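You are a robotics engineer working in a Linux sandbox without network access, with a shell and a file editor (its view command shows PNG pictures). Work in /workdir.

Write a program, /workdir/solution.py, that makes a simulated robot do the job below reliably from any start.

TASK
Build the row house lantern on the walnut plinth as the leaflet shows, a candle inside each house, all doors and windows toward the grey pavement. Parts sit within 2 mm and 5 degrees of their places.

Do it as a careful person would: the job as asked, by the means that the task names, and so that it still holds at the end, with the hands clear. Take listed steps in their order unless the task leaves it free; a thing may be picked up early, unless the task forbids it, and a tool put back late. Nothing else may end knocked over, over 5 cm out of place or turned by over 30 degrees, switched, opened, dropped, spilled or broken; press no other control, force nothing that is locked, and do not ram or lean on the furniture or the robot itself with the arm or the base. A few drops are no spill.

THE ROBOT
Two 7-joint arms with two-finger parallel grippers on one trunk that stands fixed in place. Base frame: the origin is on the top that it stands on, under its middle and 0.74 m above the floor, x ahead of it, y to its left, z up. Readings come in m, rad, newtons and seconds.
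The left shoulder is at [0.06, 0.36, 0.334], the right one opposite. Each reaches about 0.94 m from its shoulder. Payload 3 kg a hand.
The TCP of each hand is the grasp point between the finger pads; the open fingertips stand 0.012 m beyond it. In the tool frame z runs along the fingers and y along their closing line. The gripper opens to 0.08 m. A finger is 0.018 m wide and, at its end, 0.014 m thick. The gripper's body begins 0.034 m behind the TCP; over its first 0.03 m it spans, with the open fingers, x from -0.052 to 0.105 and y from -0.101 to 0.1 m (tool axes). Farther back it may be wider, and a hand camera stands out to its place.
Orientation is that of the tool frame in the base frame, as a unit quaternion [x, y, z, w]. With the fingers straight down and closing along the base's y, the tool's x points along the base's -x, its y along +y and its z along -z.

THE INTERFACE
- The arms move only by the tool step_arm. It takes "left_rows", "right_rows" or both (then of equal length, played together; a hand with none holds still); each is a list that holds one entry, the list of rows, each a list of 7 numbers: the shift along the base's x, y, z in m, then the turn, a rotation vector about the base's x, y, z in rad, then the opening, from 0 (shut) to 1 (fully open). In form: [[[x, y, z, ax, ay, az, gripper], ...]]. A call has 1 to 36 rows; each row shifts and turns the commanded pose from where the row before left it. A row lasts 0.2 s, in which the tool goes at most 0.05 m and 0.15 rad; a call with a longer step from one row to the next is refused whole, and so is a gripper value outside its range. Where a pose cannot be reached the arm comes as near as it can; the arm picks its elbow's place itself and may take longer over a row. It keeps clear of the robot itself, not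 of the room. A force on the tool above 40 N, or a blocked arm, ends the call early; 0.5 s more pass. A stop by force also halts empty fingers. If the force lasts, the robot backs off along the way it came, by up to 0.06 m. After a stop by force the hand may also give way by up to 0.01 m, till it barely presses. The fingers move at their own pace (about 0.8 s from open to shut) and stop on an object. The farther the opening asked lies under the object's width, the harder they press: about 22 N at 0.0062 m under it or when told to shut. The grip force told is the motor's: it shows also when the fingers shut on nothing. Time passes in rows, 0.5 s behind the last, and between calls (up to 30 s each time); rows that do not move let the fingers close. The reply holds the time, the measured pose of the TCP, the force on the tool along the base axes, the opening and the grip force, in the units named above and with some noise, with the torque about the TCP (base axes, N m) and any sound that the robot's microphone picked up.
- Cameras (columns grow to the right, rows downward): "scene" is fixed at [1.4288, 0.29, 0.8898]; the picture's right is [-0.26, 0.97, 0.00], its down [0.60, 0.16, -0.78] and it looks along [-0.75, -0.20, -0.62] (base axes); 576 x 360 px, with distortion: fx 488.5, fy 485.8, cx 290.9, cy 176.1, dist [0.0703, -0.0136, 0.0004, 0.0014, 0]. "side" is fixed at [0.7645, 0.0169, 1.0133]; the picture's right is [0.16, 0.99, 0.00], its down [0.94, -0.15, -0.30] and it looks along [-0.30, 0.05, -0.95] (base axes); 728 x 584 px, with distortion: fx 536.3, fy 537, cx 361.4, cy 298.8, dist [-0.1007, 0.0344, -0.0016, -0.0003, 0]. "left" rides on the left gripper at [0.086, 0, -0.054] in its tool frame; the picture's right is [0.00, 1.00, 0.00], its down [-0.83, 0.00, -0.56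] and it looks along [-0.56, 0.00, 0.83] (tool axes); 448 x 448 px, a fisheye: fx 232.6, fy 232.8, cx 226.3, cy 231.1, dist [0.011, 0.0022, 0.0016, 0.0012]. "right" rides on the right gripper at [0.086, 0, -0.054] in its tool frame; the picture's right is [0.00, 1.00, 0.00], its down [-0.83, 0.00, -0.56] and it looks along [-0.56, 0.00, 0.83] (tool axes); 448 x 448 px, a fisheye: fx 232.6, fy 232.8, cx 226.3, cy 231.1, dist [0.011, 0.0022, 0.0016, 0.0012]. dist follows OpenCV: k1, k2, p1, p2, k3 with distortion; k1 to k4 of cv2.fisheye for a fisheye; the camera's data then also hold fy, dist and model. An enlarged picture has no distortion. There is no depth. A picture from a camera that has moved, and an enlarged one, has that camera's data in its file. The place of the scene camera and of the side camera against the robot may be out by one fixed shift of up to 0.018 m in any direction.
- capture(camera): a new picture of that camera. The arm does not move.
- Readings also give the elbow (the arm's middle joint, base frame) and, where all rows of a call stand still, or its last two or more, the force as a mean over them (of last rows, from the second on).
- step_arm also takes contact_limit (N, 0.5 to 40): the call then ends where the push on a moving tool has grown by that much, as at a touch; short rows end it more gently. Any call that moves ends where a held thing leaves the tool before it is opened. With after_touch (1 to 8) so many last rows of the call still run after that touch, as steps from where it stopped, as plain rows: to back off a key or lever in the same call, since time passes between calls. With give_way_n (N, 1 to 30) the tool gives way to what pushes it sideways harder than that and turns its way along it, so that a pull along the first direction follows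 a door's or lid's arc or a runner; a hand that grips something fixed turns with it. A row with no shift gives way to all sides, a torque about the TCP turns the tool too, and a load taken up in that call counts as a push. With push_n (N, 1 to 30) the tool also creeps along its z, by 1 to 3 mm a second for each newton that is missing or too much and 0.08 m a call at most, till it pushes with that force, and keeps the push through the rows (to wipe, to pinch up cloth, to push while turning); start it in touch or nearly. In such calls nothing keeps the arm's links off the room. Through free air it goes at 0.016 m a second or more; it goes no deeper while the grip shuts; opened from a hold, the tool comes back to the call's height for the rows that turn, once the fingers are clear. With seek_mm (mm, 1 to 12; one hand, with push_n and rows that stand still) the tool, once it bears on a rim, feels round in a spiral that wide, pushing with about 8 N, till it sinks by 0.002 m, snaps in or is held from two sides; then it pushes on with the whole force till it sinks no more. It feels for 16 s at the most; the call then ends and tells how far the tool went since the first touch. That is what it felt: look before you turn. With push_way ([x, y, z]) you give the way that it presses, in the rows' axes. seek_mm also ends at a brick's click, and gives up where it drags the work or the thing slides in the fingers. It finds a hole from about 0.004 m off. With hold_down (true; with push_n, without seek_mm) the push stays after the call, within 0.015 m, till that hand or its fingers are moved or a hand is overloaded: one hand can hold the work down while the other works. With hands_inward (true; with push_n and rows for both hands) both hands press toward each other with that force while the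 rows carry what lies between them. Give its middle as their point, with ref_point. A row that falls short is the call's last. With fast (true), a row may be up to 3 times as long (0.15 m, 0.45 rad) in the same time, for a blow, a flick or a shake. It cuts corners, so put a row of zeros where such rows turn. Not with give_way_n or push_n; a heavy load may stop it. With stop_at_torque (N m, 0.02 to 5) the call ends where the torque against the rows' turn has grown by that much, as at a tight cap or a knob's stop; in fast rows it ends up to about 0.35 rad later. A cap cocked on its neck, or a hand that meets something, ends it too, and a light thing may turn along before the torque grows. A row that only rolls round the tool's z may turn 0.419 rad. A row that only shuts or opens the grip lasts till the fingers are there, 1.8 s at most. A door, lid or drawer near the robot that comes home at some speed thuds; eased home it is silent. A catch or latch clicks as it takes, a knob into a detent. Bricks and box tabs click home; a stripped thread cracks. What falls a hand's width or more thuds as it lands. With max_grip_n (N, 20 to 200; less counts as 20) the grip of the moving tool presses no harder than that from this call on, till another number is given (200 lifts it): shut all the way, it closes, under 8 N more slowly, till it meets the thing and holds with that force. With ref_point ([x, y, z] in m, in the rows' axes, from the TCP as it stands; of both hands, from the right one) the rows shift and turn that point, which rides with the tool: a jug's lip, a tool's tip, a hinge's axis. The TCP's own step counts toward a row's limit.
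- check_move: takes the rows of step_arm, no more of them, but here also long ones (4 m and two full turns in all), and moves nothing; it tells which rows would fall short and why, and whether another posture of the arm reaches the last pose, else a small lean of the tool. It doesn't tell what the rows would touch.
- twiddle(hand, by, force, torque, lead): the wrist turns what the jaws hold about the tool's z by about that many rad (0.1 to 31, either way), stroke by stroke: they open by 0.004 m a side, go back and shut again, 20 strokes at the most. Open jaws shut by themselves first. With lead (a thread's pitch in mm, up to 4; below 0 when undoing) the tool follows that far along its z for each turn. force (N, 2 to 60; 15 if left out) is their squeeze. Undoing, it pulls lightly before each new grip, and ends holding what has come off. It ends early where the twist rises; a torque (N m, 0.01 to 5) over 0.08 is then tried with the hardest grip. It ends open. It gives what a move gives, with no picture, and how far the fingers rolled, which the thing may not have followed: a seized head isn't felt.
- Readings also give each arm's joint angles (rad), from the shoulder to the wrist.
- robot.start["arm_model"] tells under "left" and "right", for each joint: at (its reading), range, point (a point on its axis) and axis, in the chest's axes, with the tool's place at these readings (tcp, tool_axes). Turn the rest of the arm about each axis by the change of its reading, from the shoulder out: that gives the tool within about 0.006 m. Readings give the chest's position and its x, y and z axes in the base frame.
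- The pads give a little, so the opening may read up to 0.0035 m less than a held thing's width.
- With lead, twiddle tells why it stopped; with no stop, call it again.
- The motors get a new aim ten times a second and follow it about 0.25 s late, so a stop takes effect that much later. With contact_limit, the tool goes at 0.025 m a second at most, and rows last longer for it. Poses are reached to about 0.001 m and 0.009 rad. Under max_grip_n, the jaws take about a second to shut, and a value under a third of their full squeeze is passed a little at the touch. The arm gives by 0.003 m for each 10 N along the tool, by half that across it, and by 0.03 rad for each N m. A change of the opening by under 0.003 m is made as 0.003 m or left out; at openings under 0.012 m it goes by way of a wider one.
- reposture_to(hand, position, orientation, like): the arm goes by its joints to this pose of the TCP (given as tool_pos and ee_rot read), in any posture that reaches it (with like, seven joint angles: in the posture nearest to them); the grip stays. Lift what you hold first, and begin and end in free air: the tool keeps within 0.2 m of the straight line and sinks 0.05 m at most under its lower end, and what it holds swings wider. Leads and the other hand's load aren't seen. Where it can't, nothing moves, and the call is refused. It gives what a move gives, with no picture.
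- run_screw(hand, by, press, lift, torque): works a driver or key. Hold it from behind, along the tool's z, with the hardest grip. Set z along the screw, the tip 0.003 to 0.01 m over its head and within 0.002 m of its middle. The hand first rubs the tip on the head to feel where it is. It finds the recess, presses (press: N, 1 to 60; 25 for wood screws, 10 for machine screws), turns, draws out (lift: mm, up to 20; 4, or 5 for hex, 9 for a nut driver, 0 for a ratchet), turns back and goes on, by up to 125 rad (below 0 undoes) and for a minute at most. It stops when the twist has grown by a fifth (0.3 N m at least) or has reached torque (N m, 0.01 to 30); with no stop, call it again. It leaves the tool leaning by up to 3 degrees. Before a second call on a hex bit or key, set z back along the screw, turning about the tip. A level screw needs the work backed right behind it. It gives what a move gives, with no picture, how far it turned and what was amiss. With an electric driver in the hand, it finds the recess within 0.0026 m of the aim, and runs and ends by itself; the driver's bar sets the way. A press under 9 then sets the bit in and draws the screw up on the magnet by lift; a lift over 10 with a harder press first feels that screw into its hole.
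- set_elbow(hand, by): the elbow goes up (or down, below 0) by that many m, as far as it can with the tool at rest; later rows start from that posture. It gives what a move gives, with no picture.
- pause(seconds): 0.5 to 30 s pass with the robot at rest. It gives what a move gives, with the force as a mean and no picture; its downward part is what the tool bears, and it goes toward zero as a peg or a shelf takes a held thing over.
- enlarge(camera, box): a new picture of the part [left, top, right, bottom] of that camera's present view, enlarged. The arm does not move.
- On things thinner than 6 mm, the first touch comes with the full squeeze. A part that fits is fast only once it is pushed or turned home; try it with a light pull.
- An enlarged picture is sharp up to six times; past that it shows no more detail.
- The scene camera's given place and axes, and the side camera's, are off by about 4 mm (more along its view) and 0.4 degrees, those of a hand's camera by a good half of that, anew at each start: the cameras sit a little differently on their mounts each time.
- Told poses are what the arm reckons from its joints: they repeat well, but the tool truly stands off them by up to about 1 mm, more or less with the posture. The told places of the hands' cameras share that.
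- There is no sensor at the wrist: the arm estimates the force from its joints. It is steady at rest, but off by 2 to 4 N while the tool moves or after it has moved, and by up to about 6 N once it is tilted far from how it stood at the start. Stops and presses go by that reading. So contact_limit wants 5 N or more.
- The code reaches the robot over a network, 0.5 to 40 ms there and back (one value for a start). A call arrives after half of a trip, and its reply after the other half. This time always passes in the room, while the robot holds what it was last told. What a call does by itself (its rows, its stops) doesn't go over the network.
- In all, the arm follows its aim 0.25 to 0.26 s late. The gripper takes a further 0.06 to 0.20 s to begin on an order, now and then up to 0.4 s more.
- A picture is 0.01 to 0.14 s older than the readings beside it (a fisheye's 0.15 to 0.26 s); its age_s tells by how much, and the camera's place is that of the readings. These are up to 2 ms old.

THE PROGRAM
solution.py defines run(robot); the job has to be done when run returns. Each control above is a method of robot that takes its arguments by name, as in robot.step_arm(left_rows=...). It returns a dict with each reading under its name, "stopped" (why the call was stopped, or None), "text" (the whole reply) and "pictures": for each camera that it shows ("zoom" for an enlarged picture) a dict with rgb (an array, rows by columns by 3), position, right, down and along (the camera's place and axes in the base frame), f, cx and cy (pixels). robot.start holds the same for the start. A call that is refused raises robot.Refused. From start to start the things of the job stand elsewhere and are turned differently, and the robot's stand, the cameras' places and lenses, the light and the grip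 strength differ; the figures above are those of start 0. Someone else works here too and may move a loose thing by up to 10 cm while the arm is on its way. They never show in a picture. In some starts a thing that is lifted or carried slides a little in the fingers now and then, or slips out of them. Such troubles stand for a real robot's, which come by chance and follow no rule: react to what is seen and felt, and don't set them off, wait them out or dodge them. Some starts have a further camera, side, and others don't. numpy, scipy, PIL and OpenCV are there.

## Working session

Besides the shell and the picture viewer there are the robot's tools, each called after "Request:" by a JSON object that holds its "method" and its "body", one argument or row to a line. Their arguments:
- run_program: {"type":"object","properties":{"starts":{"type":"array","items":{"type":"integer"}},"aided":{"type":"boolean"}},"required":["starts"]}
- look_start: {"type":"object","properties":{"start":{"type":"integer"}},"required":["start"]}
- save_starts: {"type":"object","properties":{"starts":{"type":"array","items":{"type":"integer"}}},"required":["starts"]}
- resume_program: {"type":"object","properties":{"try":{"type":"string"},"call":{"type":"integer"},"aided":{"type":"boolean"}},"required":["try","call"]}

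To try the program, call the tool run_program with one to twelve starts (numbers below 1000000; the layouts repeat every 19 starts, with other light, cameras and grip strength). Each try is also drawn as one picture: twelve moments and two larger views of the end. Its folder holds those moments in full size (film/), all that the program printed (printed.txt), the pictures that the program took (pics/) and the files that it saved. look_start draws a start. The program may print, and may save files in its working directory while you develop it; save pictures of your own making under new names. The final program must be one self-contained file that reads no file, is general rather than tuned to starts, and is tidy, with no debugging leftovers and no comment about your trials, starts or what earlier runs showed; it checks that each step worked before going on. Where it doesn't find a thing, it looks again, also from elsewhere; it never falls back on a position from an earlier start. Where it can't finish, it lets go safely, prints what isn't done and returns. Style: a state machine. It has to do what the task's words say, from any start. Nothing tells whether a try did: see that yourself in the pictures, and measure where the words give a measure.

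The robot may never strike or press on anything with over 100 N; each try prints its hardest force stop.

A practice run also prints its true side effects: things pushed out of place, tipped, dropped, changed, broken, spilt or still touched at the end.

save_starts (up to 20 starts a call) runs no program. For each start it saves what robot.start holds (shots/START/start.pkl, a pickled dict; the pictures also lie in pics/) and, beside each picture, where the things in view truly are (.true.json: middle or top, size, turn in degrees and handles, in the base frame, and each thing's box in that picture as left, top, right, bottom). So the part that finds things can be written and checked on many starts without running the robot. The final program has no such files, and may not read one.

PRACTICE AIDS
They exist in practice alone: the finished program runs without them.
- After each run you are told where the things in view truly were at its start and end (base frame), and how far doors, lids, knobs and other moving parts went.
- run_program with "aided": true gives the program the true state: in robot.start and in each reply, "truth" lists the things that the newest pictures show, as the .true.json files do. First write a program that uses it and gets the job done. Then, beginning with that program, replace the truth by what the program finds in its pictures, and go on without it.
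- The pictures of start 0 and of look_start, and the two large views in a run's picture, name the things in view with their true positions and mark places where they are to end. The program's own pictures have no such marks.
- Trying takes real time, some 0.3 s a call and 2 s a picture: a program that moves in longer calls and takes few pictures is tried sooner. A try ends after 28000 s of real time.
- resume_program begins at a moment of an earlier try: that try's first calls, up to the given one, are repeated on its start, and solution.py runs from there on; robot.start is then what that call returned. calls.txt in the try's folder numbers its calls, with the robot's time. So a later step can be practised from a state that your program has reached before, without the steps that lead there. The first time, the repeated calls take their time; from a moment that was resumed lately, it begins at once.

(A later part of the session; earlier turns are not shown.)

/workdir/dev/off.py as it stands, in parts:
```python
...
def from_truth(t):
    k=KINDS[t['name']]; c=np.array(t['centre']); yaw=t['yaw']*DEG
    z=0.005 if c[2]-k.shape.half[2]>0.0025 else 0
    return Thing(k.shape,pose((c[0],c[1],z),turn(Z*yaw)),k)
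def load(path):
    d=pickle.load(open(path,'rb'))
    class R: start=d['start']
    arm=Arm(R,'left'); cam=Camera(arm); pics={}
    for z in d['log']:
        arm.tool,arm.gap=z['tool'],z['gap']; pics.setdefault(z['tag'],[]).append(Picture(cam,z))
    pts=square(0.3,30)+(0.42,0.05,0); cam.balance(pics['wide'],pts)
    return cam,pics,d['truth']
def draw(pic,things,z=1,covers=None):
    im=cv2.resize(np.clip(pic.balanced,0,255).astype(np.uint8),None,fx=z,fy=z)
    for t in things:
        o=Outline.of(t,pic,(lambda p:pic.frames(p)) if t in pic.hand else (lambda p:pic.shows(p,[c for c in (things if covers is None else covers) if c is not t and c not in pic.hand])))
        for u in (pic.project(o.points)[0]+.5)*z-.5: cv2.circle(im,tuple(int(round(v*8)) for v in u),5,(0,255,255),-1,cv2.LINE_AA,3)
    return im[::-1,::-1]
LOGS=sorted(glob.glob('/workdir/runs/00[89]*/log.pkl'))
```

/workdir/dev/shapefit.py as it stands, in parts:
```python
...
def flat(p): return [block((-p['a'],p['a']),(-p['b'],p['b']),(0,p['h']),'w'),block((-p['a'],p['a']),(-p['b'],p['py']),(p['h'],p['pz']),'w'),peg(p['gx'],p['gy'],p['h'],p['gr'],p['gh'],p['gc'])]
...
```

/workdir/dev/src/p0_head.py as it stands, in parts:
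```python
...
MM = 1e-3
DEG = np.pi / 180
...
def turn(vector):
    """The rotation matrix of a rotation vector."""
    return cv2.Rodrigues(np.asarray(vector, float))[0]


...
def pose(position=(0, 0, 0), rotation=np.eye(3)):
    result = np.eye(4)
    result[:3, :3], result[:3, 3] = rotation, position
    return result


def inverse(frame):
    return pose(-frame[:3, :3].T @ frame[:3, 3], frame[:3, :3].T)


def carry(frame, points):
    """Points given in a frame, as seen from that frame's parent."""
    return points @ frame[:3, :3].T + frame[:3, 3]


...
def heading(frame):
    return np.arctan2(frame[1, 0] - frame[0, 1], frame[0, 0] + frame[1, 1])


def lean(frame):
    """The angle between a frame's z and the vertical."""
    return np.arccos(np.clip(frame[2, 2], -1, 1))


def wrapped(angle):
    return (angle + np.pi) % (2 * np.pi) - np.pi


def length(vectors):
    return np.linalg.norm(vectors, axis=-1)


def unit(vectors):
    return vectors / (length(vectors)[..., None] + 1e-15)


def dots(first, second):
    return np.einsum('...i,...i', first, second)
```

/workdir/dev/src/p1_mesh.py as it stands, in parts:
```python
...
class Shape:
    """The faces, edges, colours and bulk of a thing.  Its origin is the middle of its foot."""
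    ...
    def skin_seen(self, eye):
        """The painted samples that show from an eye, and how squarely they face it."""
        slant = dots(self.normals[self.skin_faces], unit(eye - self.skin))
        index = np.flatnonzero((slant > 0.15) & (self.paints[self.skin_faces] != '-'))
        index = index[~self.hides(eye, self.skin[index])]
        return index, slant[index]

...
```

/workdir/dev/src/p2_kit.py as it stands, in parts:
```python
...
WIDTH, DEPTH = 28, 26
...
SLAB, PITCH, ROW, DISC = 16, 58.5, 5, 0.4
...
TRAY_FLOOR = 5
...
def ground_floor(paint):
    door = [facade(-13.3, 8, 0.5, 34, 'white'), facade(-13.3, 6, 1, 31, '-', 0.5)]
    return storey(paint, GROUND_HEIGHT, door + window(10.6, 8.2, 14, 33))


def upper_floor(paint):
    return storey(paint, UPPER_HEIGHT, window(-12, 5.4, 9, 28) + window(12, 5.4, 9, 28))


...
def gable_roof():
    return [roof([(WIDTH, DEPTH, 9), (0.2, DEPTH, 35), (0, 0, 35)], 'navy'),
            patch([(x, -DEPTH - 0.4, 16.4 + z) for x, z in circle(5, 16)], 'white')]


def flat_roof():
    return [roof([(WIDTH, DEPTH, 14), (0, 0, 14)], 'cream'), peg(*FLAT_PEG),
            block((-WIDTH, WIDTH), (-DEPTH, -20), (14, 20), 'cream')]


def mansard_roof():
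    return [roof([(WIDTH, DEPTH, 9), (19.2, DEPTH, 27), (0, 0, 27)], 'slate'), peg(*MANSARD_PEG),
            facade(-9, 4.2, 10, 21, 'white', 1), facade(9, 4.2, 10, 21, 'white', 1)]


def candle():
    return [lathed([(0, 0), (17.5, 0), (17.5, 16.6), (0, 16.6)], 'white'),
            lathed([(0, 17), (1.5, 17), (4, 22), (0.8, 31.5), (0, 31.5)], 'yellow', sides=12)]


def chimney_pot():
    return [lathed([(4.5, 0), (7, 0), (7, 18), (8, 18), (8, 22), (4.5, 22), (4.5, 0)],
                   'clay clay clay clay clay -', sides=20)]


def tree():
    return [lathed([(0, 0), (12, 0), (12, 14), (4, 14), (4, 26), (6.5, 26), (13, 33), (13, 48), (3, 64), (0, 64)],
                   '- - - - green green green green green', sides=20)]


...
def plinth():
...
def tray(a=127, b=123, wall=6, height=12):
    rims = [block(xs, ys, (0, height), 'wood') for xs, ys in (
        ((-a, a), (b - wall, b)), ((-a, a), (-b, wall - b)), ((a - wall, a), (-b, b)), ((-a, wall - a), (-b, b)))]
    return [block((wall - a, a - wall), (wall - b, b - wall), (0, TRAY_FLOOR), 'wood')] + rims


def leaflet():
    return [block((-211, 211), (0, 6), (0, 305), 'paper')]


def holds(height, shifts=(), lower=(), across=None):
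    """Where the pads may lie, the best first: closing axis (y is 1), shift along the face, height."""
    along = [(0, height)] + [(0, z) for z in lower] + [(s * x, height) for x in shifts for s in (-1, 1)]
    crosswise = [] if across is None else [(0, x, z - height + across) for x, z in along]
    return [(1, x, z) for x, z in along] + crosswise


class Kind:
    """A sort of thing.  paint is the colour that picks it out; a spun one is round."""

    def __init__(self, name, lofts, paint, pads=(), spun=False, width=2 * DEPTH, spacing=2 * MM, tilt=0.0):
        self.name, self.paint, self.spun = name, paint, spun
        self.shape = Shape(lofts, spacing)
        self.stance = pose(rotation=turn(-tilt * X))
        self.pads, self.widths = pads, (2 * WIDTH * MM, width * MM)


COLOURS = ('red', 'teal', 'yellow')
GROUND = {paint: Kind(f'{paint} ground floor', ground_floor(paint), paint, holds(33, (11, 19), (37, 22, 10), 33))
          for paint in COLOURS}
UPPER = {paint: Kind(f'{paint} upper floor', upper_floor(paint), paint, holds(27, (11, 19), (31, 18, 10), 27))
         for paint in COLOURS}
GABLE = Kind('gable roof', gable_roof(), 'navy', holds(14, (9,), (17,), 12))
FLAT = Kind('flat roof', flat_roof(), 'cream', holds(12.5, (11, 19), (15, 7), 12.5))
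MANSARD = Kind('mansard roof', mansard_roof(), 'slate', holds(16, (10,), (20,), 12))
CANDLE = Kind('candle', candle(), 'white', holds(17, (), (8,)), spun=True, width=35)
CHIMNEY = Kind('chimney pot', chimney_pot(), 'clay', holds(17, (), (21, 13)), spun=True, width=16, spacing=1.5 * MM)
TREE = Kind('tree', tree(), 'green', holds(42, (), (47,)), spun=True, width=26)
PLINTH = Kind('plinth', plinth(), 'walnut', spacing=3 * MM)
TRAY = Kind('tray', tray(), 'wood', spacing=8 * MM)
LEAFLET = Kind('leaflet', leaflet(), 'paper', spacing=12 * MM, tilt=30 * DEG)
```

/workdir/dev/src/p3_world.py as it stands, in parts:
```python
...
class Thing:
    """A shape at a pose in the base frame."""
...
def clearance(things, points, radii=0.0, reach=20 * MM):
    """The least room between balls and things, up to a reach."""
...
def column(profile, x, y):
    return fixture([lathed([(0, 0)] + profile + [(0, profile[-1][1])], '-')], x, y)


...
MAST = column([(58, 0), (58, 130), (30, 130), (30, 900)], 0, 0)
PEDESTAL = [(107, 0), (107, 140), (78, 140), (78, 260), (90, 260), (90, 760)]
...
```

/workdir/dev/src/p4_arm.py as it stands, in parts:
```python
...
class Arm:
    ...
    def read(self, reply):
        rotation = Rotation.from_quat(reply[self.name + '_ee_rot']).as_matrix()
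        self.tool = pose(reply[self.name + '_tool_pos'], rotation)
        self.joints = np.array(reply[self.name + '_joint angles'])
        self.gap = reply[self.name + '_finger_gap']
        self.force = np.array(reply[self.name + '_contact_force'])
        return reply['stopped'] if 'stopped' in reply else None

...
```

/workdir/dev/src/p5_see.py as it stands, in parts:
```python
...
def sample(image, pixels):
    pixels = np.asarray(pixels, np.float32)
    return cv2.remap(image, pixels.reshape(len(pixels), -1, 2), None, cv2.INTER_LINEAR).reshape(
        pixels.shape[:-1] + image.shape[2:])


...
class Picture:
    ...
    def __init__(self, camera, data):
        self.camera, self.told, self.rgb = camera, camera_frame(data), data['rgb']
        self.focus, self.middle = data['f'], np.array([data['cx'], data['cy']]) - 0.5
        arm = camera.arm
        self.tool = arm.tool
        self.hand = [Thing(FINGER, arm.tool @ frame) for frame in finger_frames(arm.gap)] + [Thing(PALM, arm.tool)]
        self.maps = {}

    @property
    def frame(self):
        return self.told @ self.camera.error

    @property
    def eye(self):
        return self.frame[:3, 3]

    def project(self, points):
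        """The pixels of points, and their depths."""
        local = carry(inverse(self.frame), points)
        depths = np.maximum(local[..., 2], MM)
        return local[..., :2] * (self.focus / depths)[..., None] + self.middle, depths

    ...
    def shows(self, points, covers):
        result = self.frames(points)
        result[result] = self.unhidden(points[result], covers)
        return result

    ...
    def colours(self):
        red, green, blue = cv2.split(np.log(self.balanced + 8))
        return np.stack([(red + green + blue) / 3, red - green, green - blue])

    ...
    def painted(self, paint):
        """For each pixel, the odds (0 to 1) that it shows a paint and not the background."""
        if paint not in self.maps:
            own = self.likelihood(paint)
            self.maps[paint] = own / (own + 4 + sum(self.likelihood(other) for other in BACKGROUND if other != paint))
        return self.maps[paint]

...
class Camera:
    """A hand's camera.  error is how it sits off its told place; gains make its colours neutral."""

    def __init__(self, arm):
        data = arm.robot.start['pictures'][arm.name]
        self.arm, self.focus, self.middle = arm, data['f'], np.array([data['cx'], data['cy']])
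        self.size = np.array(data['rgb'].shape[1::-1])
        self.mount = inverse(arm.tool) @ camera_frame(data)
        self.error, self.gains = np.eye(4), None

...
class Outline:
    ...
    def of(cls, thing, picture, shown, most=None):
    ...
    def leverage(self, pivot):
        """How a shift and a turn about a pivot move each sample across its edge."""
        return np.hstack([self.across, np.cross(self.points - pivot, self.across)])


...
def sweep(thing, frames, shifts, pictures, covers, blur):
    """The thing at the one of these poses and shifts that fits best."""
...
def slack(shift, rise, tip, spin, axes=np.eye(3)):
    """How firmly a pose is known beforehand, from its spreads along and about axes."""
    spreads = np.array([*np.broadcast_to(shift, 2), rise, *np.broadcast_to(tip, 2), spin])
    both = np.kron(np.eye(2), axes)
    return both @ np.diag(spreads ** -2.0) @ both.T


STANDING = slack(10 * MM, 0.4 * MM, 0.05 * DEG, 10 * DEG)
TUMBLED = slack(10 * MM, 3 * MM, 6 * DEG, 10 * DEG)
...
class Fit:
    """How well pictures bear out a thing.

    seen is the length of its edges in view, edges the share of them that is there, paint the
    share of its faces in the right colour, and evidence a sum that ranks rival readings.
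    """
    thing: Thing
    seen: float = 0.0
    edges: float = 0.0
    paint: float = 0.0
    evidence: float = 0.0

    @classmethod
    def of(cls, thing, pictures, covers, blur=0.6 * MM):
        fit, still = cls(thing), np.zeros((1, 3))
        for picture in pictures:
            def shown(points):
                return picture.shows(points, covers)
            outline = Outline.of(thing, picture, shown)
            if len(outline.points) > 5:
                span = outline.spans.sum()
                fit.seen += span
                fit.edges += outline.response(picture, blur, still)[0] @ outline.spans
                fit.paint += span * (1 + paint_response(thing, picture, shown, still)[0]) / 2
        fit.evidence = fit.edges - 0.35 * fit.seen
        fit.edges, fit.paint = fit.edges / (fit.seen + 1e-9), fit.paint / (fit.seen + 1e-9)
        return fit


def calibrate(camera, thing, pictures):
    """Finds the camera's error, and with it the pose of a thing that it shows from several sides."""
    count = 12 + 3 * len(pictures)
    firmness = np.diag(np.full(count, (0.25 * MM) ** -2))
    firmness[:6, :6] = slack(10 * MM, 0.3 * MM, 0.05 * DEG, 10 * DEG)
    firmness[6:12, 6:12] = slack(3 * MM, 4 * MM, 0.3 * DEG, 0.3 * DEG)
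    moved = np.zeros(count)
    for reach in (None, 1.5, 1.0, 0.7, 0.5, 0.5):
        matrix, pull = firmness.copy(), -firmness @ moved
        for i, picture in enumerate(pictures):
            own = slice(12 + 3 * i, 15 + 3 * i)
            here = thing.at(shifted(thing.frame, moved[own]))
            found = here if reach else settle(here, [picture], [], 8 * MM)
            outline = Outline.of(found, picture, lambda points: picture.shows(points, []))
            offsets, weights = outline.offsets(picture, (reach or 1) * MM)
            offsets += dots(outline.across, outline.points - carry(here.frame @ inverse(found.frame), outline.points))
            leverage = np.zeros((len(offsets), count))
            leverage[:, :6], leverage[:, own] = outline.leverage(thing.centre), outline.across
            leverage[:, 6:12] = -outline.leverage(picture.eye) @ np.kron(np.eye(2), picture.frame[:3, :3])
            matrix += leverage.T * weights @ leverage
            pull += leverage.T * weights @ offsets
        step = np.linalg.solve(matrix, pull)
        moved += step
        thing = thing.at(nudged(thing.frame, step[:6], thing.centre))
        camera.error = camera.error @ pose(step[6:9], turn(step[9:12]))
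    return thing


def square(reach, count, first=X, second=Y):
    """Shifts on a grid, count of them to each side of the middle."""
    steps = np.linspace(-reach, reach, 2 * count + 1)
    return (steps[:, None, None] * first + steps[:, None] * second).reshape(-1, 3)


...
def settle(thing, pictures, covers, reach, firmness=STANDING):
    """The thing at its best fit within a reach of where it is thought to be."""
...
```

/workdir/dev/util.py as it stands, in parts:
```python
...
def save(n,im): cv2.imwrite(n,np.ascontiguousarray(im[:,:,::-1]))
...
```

```bash
cd /workdir/dev/src; python3 - <<'EOF'
s=open('p5_see.py').read()
s=s.replace("""        self.focus, self.middle = data['f'], np.array([data['cx'], data['cy']]) - 0.5
""","""        self.told_focus, self.middle = data['f'], np.array([data['cx'], data['cy']]) - 0.5
""")
s=s.replace("""    @property
    def eye(self):""","""    @property
    def focus(self):
        return self.told_focus * self.camera.scale

    @property
    def eye(self):""")
s=s.replace("self.error, self.gains = np.eye(4), None","self.error, self.scale, self.gains = np.eye(4), 1.0, None")
s=s.replace('''"""A hand's camera.  error is how it sits off its told place; gains make its colours neutral."""''','''"""A hand's camera.  error and scale correct its told place and lens, gains its colours."""''')
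s=s.replace("""    count = 12 + 3 * len(pictures)
    firmness = np.diag(np.full(count, (0.25 * MM) ** -2))""","""    count = 13 + 3 * len(pictures)
    firmness = np.diag(np.full(count, (0.5 * MM) ** -2))""")
s=s.replace("""slack(3 * MM, 4 * MM, 0.3 * DEG, 0.3 * DEG)
""","""slack(2.5 * MM, 3.5 * MM, 0.2 * DEG, 0.2 * DEG)
    firmness[12, 12] = 0.003 ** -2
""")
s=s.replace("slice(12 + 3 * i, 15 + 3 * i)","slice(13 + 3 * i, 16 + 3 * i)")
s=s.replace("""picture.frame[:3, :3])
            matrix +=""","""picture.frame[:3, :3])
            leverage[:, 12] = dots(outline.normals, carry(inverse(picture.frame), outline.points)[:, :2])
            weights *= 0.3
            matrix +=""")
s=s.replace("""turn(step[9:12]))
""","""turn(step[9:12]))
        camera.scale += step[12]
""")
open('p5_see.py','w').write(s)
s=open('p2_kit.py').read()
a=s.index('class Kind:')
s=s[:a]+'''class Kind:
    """A sort of thing.

    paint is the colour that picks it out, pads says where it may be held, and a spun one is round.
    rests are the turns in which it can lie on a table, the right one first.
    """

    def __init__(self, name, lofts, paint, pads=(), rests=((X, 0),), spun=False, width=2 * DEPTH, spacing=2):
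        self.name, self.paint, self.pads, self.spun = name, paint, pads, spun
        self.shape = Shape(lofts, spacing * MM)
        self.rests = [turn(axis * angle * DEG) for axis, angle in rests]
        self.widths = 2 * WIDTH * MM, width * MM


def box_rests(sideways, *more):
    return (X, 0), (Y, sideways), (Y, -sideways), (X, 90), (X, -90), *more


COLOURS = ('red', 'teal', 'yellow')
GROUND = {paint: Kind(f'{paint} ground floor', ground_floor(paint), paint,
                      holds(33, (11, 19), (37, 22, 10), 33), box_rests(90, (X, 180))) for paint in COLOURS}
UPPER = {paint: Kind(f'{paint} upper floor', upper_floor(paint), paint,
                     holds(27, (11, 19), (31, 18, 10), 27), box_rests(90, (X, 180))) for paint in COLOURS}
GABLE = Kind('gable roof', gable_roof(), 'navy', holds(14, (9,), (17,), 12), box_rests(137))
FLAT = Kind('flat roof', flat_roof(), 'cream', holds(12.5, (11, 19), (15, 7), 12.5), box_rests(90, (X, 175)))
MANSARD = Kind('mansard roof', mansard_roof(), 'slate', holds(16, (10,), (20,), 12), box_rests(116, (X, 167)))
CANDLE = Kind('candle', candle(), 'white', holds(17, (), (8,)), ((Y, 0), (Y, 90), (Y, 139)), True, 35)
CHIMNEY = Kind('chimney pot', chimney_pot(), 'clay', holds(17, (), (21, 13, 6)), ((Y, 0), (Y, 87), (Y, 180)), True, 16, 1.5)
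TREE = Kind('tree', tree(), 'green', holds(42, (), (47, 36)), ((Y, 0), (Y, 88)), True, 26)
PLINTH = Kind('plinth', plinth(), 'walnut', spacing=3)
TRAY = Kind('tray', tray(), 'wood', spacing=8)
LEAFLET = Kind('leaflet', leaflet(), 'paper', rests=((X, -30),), spacing=12)
'''
open('p2_kit.py','w').write(s)
EOF
cat > p6_find.py <<'EOF'
# ---------------------------------------------------------------- finding things

class Scene:
    """All that is known to stand on the table."""

    def __init__(self, fixtures):
        self.fixtures, self.things = fixtures, []

    def all(self, *kinds):
        return [thing for thing in self.things if thing.kind in kinds]

    def others(self, *things):
        return self.fixtures + [thing for thing in self.things if thing not in things]

    def floor(self, points):
        """The height of what a thing would stand on at these points."""
        heights = np.zeros(points.shape[:-1])
        for thing in self.all(TRAY, PLINTH):
            inside = (np.abs(carry(inverse(thing.frame), points))[..., :2] < thing.shape.half[:2]).all(-1)
            heights[inside] = (TRAY_FLOOR if thing.kind is TRAY else SLAB) * MM
        return heights

    def resting(self, kind, rotation, spot):
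        """A thing of a kind that lies in this turn with its middle over a spot."""
        height = self.floor(spot) - (kind.shape.vertices @ rotation[2]).min()
        return Thing(kind.shape, pose([*(spot - rotation @ kind.shape.centre)[:2], height], rotation), kind)

    def overlaps(self, thing, covers):
        return clearance([other for other in covers if other.kind], carry(thing.frame, thing.shape.hull[::3])) < -3.5 * MM

    def spots(self, kind, pictures, covers, middle, reach):
        """The spots within a reach of a middle where the pictures show a kind's paint, the likeliest first."""
        step = max(4 * MM, kind.shape.radius / 12)
        count = int(reach / step)
        grid = square(count * step, count) + (*middle[:2], 4 * MM + kind.shape.half[2] * (0.5 if kind is LEAFLET else 1.2))
        votes, views = np.zeros((2, len(grid)), np.float32)
        for picture in pictures:
            shown = picture.shows(grid, covers)
            if shown.any():
                votes[shown] += sample(picture.painted(kind.paint), picture.project(grid[shown])[0])
                views[shown] += 1
        blur = 0.55 * kind.shape.half[:2].max() / step
        heat = cv2.GaussianBlur((votes / np.maximum(views, 1)).reshape(2 * count + 1, -1), (0, 0), blur)
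        peaks = np.flatnonzero((heat == cv2.dilate(heat, np.ones((5, 5)))) & (heat > 0.1))
        return grid[peaks[np.argsort(-heat.flat[peaks])]]

    def seek(self, kind, rest, spot, pictures, covers):
        """The best fit near a spot for a kind of thing in one of its rests, turned any way."""
        size, upright = kind.shape.radius, rest is kind.rests[0]
        steps = 1 if kind.spun and upright else 40 if size > 0.1 else 36 if upright else 24
        angles = np.arange(steps) * 2 * np.pi / steps
        angles = angles[angles < np.pi] if upright and kind.pads else angles
        reach = max(0.6 * size, 16 * MM)
        shifts = square(reach, 7)
        shifts[:, 2] = self.floor(spot + shifts) - self.floor(spot)
        frames = [self.resting(kind, turn(angle * Z) @ rest, spot).frame for angle in angles]
        thing = sweep(Thing(kind.shape, frames[0], kind), frames, shifts, pictures, covers, reach / 11)
        return self.readings([kind], [0], thing, pictures, covers, reach / 5)[0]

    def readings(self, kinds, angles, thing, pictures, covers, reach=3 * MM):
        """The fits of a thing when read as each kind and turned by each angle, the best first."""
        fits = []
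        for kind, angle in itertools.product(kinds, angles):
            rival = self.resting(kind, thing.frame[:3, :3] @ turn(angle * Z), thing.centre)
            firmness = STANDING if kind is LEAFLET or lean(rival.frame) < 2 * DEG else TUMBLED
            fits.append(Fit.of(settle(rival, pictures, covers, reach, firmness), pictures, covers))
        return sorted(fits, key=lambda fit: -fit.evidence)

    def identify(self, thing, pictures, covers):
        """The best fit among a thing's look-alikes and turns; its doubt says whether another comes near."""
        kind = thing.kind
        if kind.spun or kind is LEAFLET:
            return Fit.of(thing, pictures, covers)
        angles = np.arange(4) * np.pi / 2
        best, *rivals = self.readings(look_alikes(kind), angles[:2] if kind is TRAY else angles, thing, pictures, covers)
        best.lead = best.evidence - rivals[0].evidence
        return best

    def search(self, kind, pictures, middle, reach, wanted=1, lost=()):
        """The fits of up to so many things that look like a kind and are not yet known, the best first."""
        covers, found = self.others(*lost), []
        spots = self.spots(kind, pictures, covers, middle, reach)[:wanted + 3]
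        for rests in (kind.rests[:1], kind.rests[1:]):
            for spot in spots:
                sure = [fit.thing for fit in found if fit.edges > SURE]
                if len(sure) >= wanted or not rests:
                    break
                if any(length((thing.centre - spot)[:2]) < thing.shape.half[:2].min() for thing in sure):
                    continue
                views = best_views(pictures, spot, kind.shape.radius, covers)
                fits = [self.seek(kind, rest, spot, views, covers + sure) for rest in rests]
                fit = self.identify(max(fits, key=lambda fit: fit.evidence).thing, views, covers + sure)
                if fit.edges > LIKELY and fit.paint > 0.2 and not self.overlaps(fit.thing, covers):
                    found.append(fit)
        best = []
        for fit in sorted(found, key=lambda fit: -fit.edges):
            if len(best) < wanted and not self.overlaps(fit.thing, [other.thing for other in best]):
                best.append(fit)
        return best


SURE, LIKELY = 0.55, 0.35


def look_alikes(kind):
    storeys = [GROUND.get(kind.paint), UPPER.get(kind.paint)]
    return storeys if kind in storeys else [kind]


def best_views(pictures, point, radius, covers, count=3):
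    """The pictures that show most of a ball round a point."""
    ball = point + square(0.7 * radius, 2)
    shares = np.array([picture.shows(ball, covers).mean() for picture in pictures])
    return [pictures[i] for i in np.argsort(-shares, kind='stable')[:count] if shares[i] > 0.3 * shares.max()]
EOF
sed -i 's/^    evidence: float = 0.0/    evidence: float = 0.0\n    lead: float = np.inf/' p5_see.py
cd ..; cat > t_find.py <<'EOF'
from off import *
def scene0(cam): return Scene([MAST,cam.arm.pedestal,column(PEDESTAL,0.06,-0.36)])
MID=np.array([0.42,0.05,0])
def big(cam,pics,verbose=True):
    S=scene0(cam)
    for k,n in((PLINTH,1),(TRAY,2),(LEAFLET,1)):
        t0=time.time(); F=S.search(k,pics['wide'],MID,0.5,n)
        for f in F:
            S.things.append(f.thing)
            if verbose: print('  ',k.name,(f.thing.frame[:3,3]*1e3).round(),round(heading(f.thing.frame)/DEG,1),'e%.2f p%.2f seen%.2f lead%.3f t%.1f'%(f.edges,f.paint,f.seen,f.lead,time.time()-t0))
        if k is PLINTH: f.thing.frame=calibrate(cam,f.thing,pics['plinth']).frame
    return S
if __name__=='__main__':
    ims=[]
    for path in LOGS:
        cam,pics,tr=load(path); print(path[14:26],[(t['centre'],t['yaw']) for t in tr if 'plinth' in t['name']])
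        S=big(cam,pics); ims+=[draw(p,S.things) for p in pics['wide'][1:3]]
    save('/tmp/a.png',grid(ims,4))
EOF
python3 t_find.py
```

```text
008_start15/ [([0.412, -0.005, 0.013], -76.0)]
   plinth [409.  -6.   1.] -76.3 e0.60 p0.73 seen10.34 lead2.879 t1.3
   tray [601. 247.   2.] 45.0 e0.56 p0.70 seen6.80 lead0.556 t1.0
   leaflet [274. 195.   5.] -137.7 e0.51 p0.50 seen1.62 leadinf t0.5
009_start10/ [([0.403, 0.019, 0.013], -92.0)]
   plinth [407.  18.  -3.] -92.2 e0.52 p0.64 seen10.44 lead2.629 t2.5
   tray [603. 247.  -0.] -135.0 e0.57 p0.74 seen7.73 lead0.502 t1.3
   tray [ 192. -158.   -0.] 135.2 e0.42 p0.33 seen6.48 lead0.087 t1.3
   leaflet [248. 152.   5.] 38.8 e0.71 p0.60 seen2.22 leadinf t0.4
009_start13/ [([0.388, 0.056, 0.013], -167.0)]
   plinth [386.  57.   3.] -167.3 e0.49 p0.72 seen8.76 lead1.904 t4.8
   tray [600. 245.   2.] 44.9 e0.57 p0.63 seen7.80 lead0.700 t1.3
   tray [ 189. -157.   -1.] 135.0 e0.38 p0.25 seen6.41 lead0.132 t1.3
   leaflet [263. 176.   7.] 45.2 e0.72 p0.64 seen2.17 leadinf t0.4
009_start24/ [([0.436, -0.001, 0.013], -66.0)]
   plinth [438.  -2.  -3.] -66.0 e0.51 p0.68 seen10.38 lead2.351 t4.7
   tray [603. 247.  -0.] 45.1 e0.55 p0.65 seen7.80 lead0.769 t1.3
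   tray [ 193. -157.    1.] -129.7 e0.36 p0.50 seen6.37 lead0.222 t1.3
   leaflet [255. 149.   4.] 48.9 e0.72 p0.66 seen2.22 leadinf t0.4
009_start3/l [([0.455, 0.016, 0.013], -31.0)]
   plinth [451.  16.   2.] -31.1 e0.54 p0.74 seen10.69 lead2.101 t5.0
   tray [601. 246.   1.] -135.3 e0.54 p0.68 seen7.86 lead0.728 t1.2
   tray [ 180. -154.    2.] 47.1 e0.42 p0.51 seen6.00 lead0.039 t1.2
   leaflet [244. 168.   3.] 40.3 e0.54 p0.66 seen2.21 leadinf t0.7
009_start8/l [([0.435, 0.005, 0.013], -128.0)]
   plinth [437.   1.  -1.] -128.5 e0.48 p0.67 seen10.04 lead1.846 t2.6
   tray [603. 247.   0.] -134.9 e0.56 p0.70 seen7.68 lead0.815 t1.2
   tray [ 193. -163.    1.] 45.5 e0.49 p0.29 seen6.19 lead0.333 t1.2
```

View /tmp/a.png

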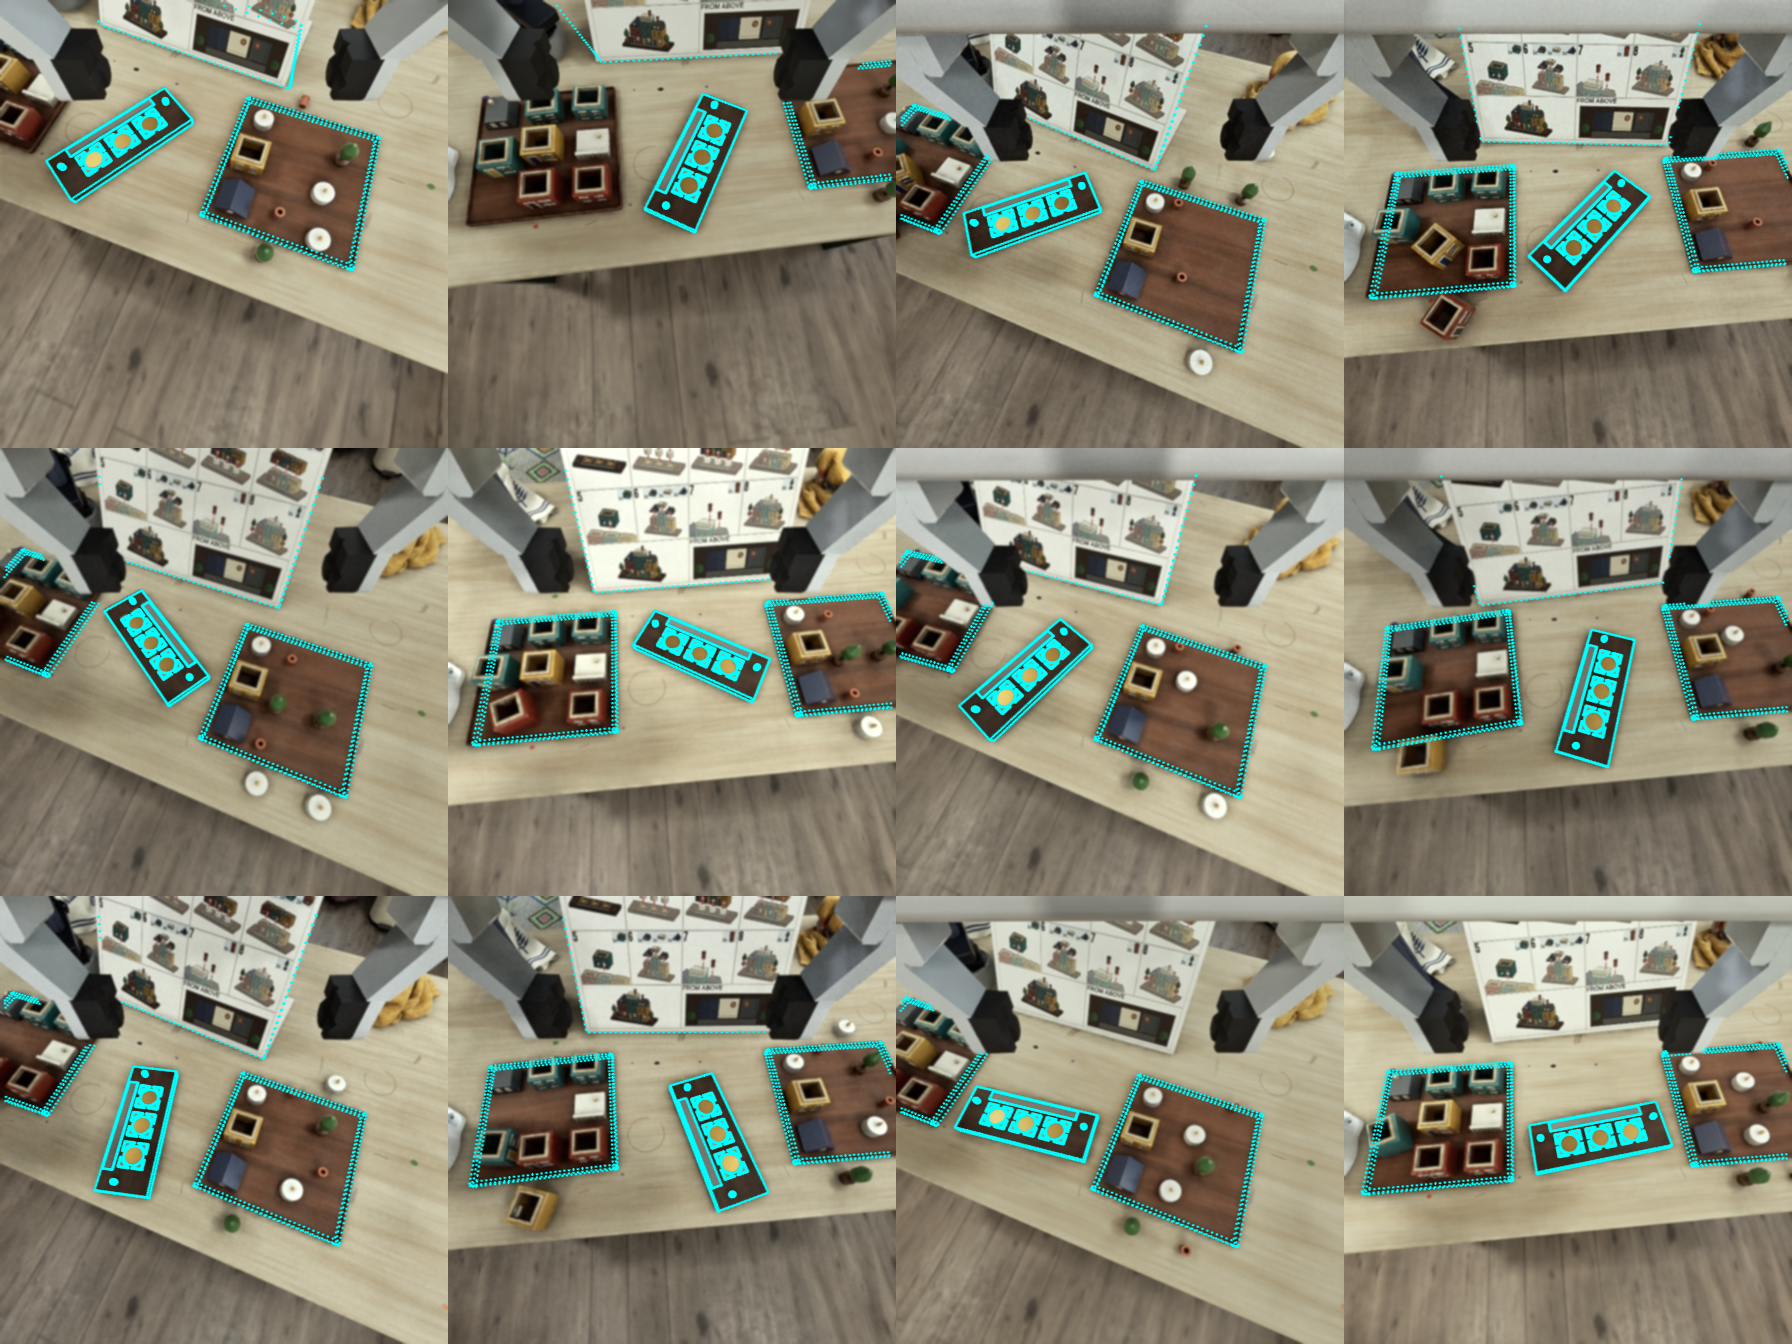

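```bash
cd /workdir/dev; cat > t_col.py <<'EOF'
from t_find import *
import collections
C=collections.defaultdict(list); ims=[]
def rect(p,T,ex,ey,xr,yr,res):
    xs=np.arange(*xr,res); ys=np.arange(yr[1],yr[0],-res); A,B=np.meshgrid(xs,ys)
    P=carry(T,(A[...,None]*ex+B[...,None]*ey)*MM); return np.clip(sample(p.balanced,p.project(P)[0]),0,255).astype(np.uint8)
for path in LOGS[1:]:
    cam,pics,tr=load(path); S=big(cam,pics,False)
    parts=[from_truth(t) for t in tr if 'plinth' not in t['name']]; S.things+=parts
    for t in parts:
        cov=S.others(t); v=best_views(pics['tile'],t.centre,t.shape.radius,cov); t.frame=settle(t,v,cov,3*MM).frame
    S.things+=[f.thing for f in S.search(TREE,pics['tile'],MID,0.5,2)]
    trays=S.all(TRAY); out=[]
    for t in trays:
        if abs(wrapped(2*heading(t.frame)-np.pi/2))>1: t.frame=t.frame@pose(rotation=turn(Z*np.pi/2))
        if abs(heading(t.frame))>2: t.frame=t.frame@pose(rotation=turn(Z*np.pi))
        t.frame[2,3]=0; t.frame=settle(t,pics['tile'],S.others(t),6*MM).frame
    for p in pics['tile']+pics['plinth']+pics['wide']:
        for t in S.things:
            if (p in pics['wide'])!=(t.kind is LEAFLET): continue
            i,sl=t.shape.skin_seen(carry(inverse(t.frame),p.eye)); P=carry(t.frame,t.shape.skin[i]); k=p.shows(P,S.others(t))&(np.random.rand(len(sl))<sl)
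            if not k.any(): continue
            col=sample(np.ascontiguousarray(p.colours.transpose(1,2,0)),p.project(P[k])[0])
            for pa,c in zip(t.shape.paints[t.shape.skin_faces[i[k]]],col): C[pa+('' if pa not in('yellow','white') else '' if t.kind in(CANDLE,) and pa=='white' or t.kind.paint=='yellow' else '2')].append(c)
        g=square(0.25,25,unit(X+Y),unit(X-Y)*0.6)+(0.42,0.02,0); g=g[p.shows(g,S.others())&(S.floor(g)==0)]
        if len(g): C['table']+=list(sample(np.ascontiguousarray(p.colours.transpose(1,2,0)),p.project(g)[0]))
        g=square(0.3,25,unit(X+Y),unit(X-Y)*0.2)+(0.68,-0.25,0); g=g[p.shows(g,S.others())]
        if len(g): C['floor']+=list(sample(np.ascontiguousarray(p.colours.transpose(1,2,0)),p.project(g)[0]))
    if 'start13' in path:
        L=S.all(LEAFLET)[0]; ims.append(rect(pics['wide'][2],L.frame,X,Z,(-230,230),(-10,320),0.7))
    if 'start13' in path or 'start10' in path:
        for t in trays:
            p=min(pics['wide'],key=lambda p:length(p.eye-t.centre)); ims.append(rect(p,t.frame@pose((0,0,0.011)),X,Y,(-140,140),(-140,140),0.6))
            for x in(-127,127): ims[-1][::5,int((x+140)/.6)]=(0,255,255)
            for x in(-123,123): ims[-1][int((x+140)/.6),::5]=(0,255,255)
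for k,v in C.items():
    v=np.array(v); lo,m,hi=np.percentile(v,[10,50,90],axis=0); print(k,len(v),m.round(2),'lo',(m-lo).round(2),'hi',(hi-m).round(2))
save('/tmp/a.png',grid(ims,3))
EOF
python3 t_col.py
```

```text
wood 4820 [4.26 0.34 0.28] lo [0.74 0.05 0.05] hi [0.26 0.1  0.08]
white 2236 [ 5.38 -0.01  0.07] lo [0.8  0.01 0.02] hi [0.17 0.09 0.1 ]
yellow2 2793 [4.94 0.2  0.63] lo [0.4  0.1  0.12] hi [0.27 0.05 0.06]
green 834 [ 4.31 -0.31  0.54] lo [0.3  0.08 0.12] hi [0.3  0.21 0.06]
navy 4492 [ 4.41 -0.09 -0.16] lo [0.3  0.02 0.05] hi [0.29 0.18 0.08]
clay 734 [4.4  0.47 0.32] lo [0.61 0.07 0.04] hi [0.49 0.14 0.1 ]
table 63238 [5.09 0.06 0.19] lo [0.24 0.02 0.02] hi [0.13 0.02 0.03]
walnut 10431 [3.98 0.23 0.23] lo [0.41 0.06 0.06] hi [0.25 0.08 0.15]
grey 2746 [ 4.84 -0.    0.08] lo [0.12 0.01 0.01] hi [0.09 0.02 0.03]
pale 5843 [4.99 0.12 0.23] lo [0.83 0.09 0.07] hi [0.25 0.12 0.11]
yellow 3067 [4.61 0.22 0.61] lo [0.62 0.09 0.24] hi [0.45 0.12 0.3 ]
floor 7074 [4.82 0.07 0.13] lo [0.12 0.02 0.02] hi [0.12 0.02 0.03]
teal 3258 [ 4.28 -0.35  0.09] lo [0.75 0.19 0.05] hi [0.54 0.32 0.08]
white2 212 [4.65 0.02 0.12] lo [0.84 0.07 0.03] hi [0.4  0.13 0.07]
cream 2399 [ 5.31 -0.    0.09] lo [1.09 0.01 0.02] hi [0.12 0.12 0.11]
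red 2772 [4.11 0.74 0.27] lo [1.02 0.49 0.16] hi [0.69 0.29 0.13]
slate 1461 [ 4.28 -0.03  0.05] lo [1.15 0.04 0.04] hi [0.41 0.26 0.13]
paper 2024 [ 5.21 -0.01  0.06] lo [1.1  0.03 0.02] hi [0.26 0.08 0.1 ]
```

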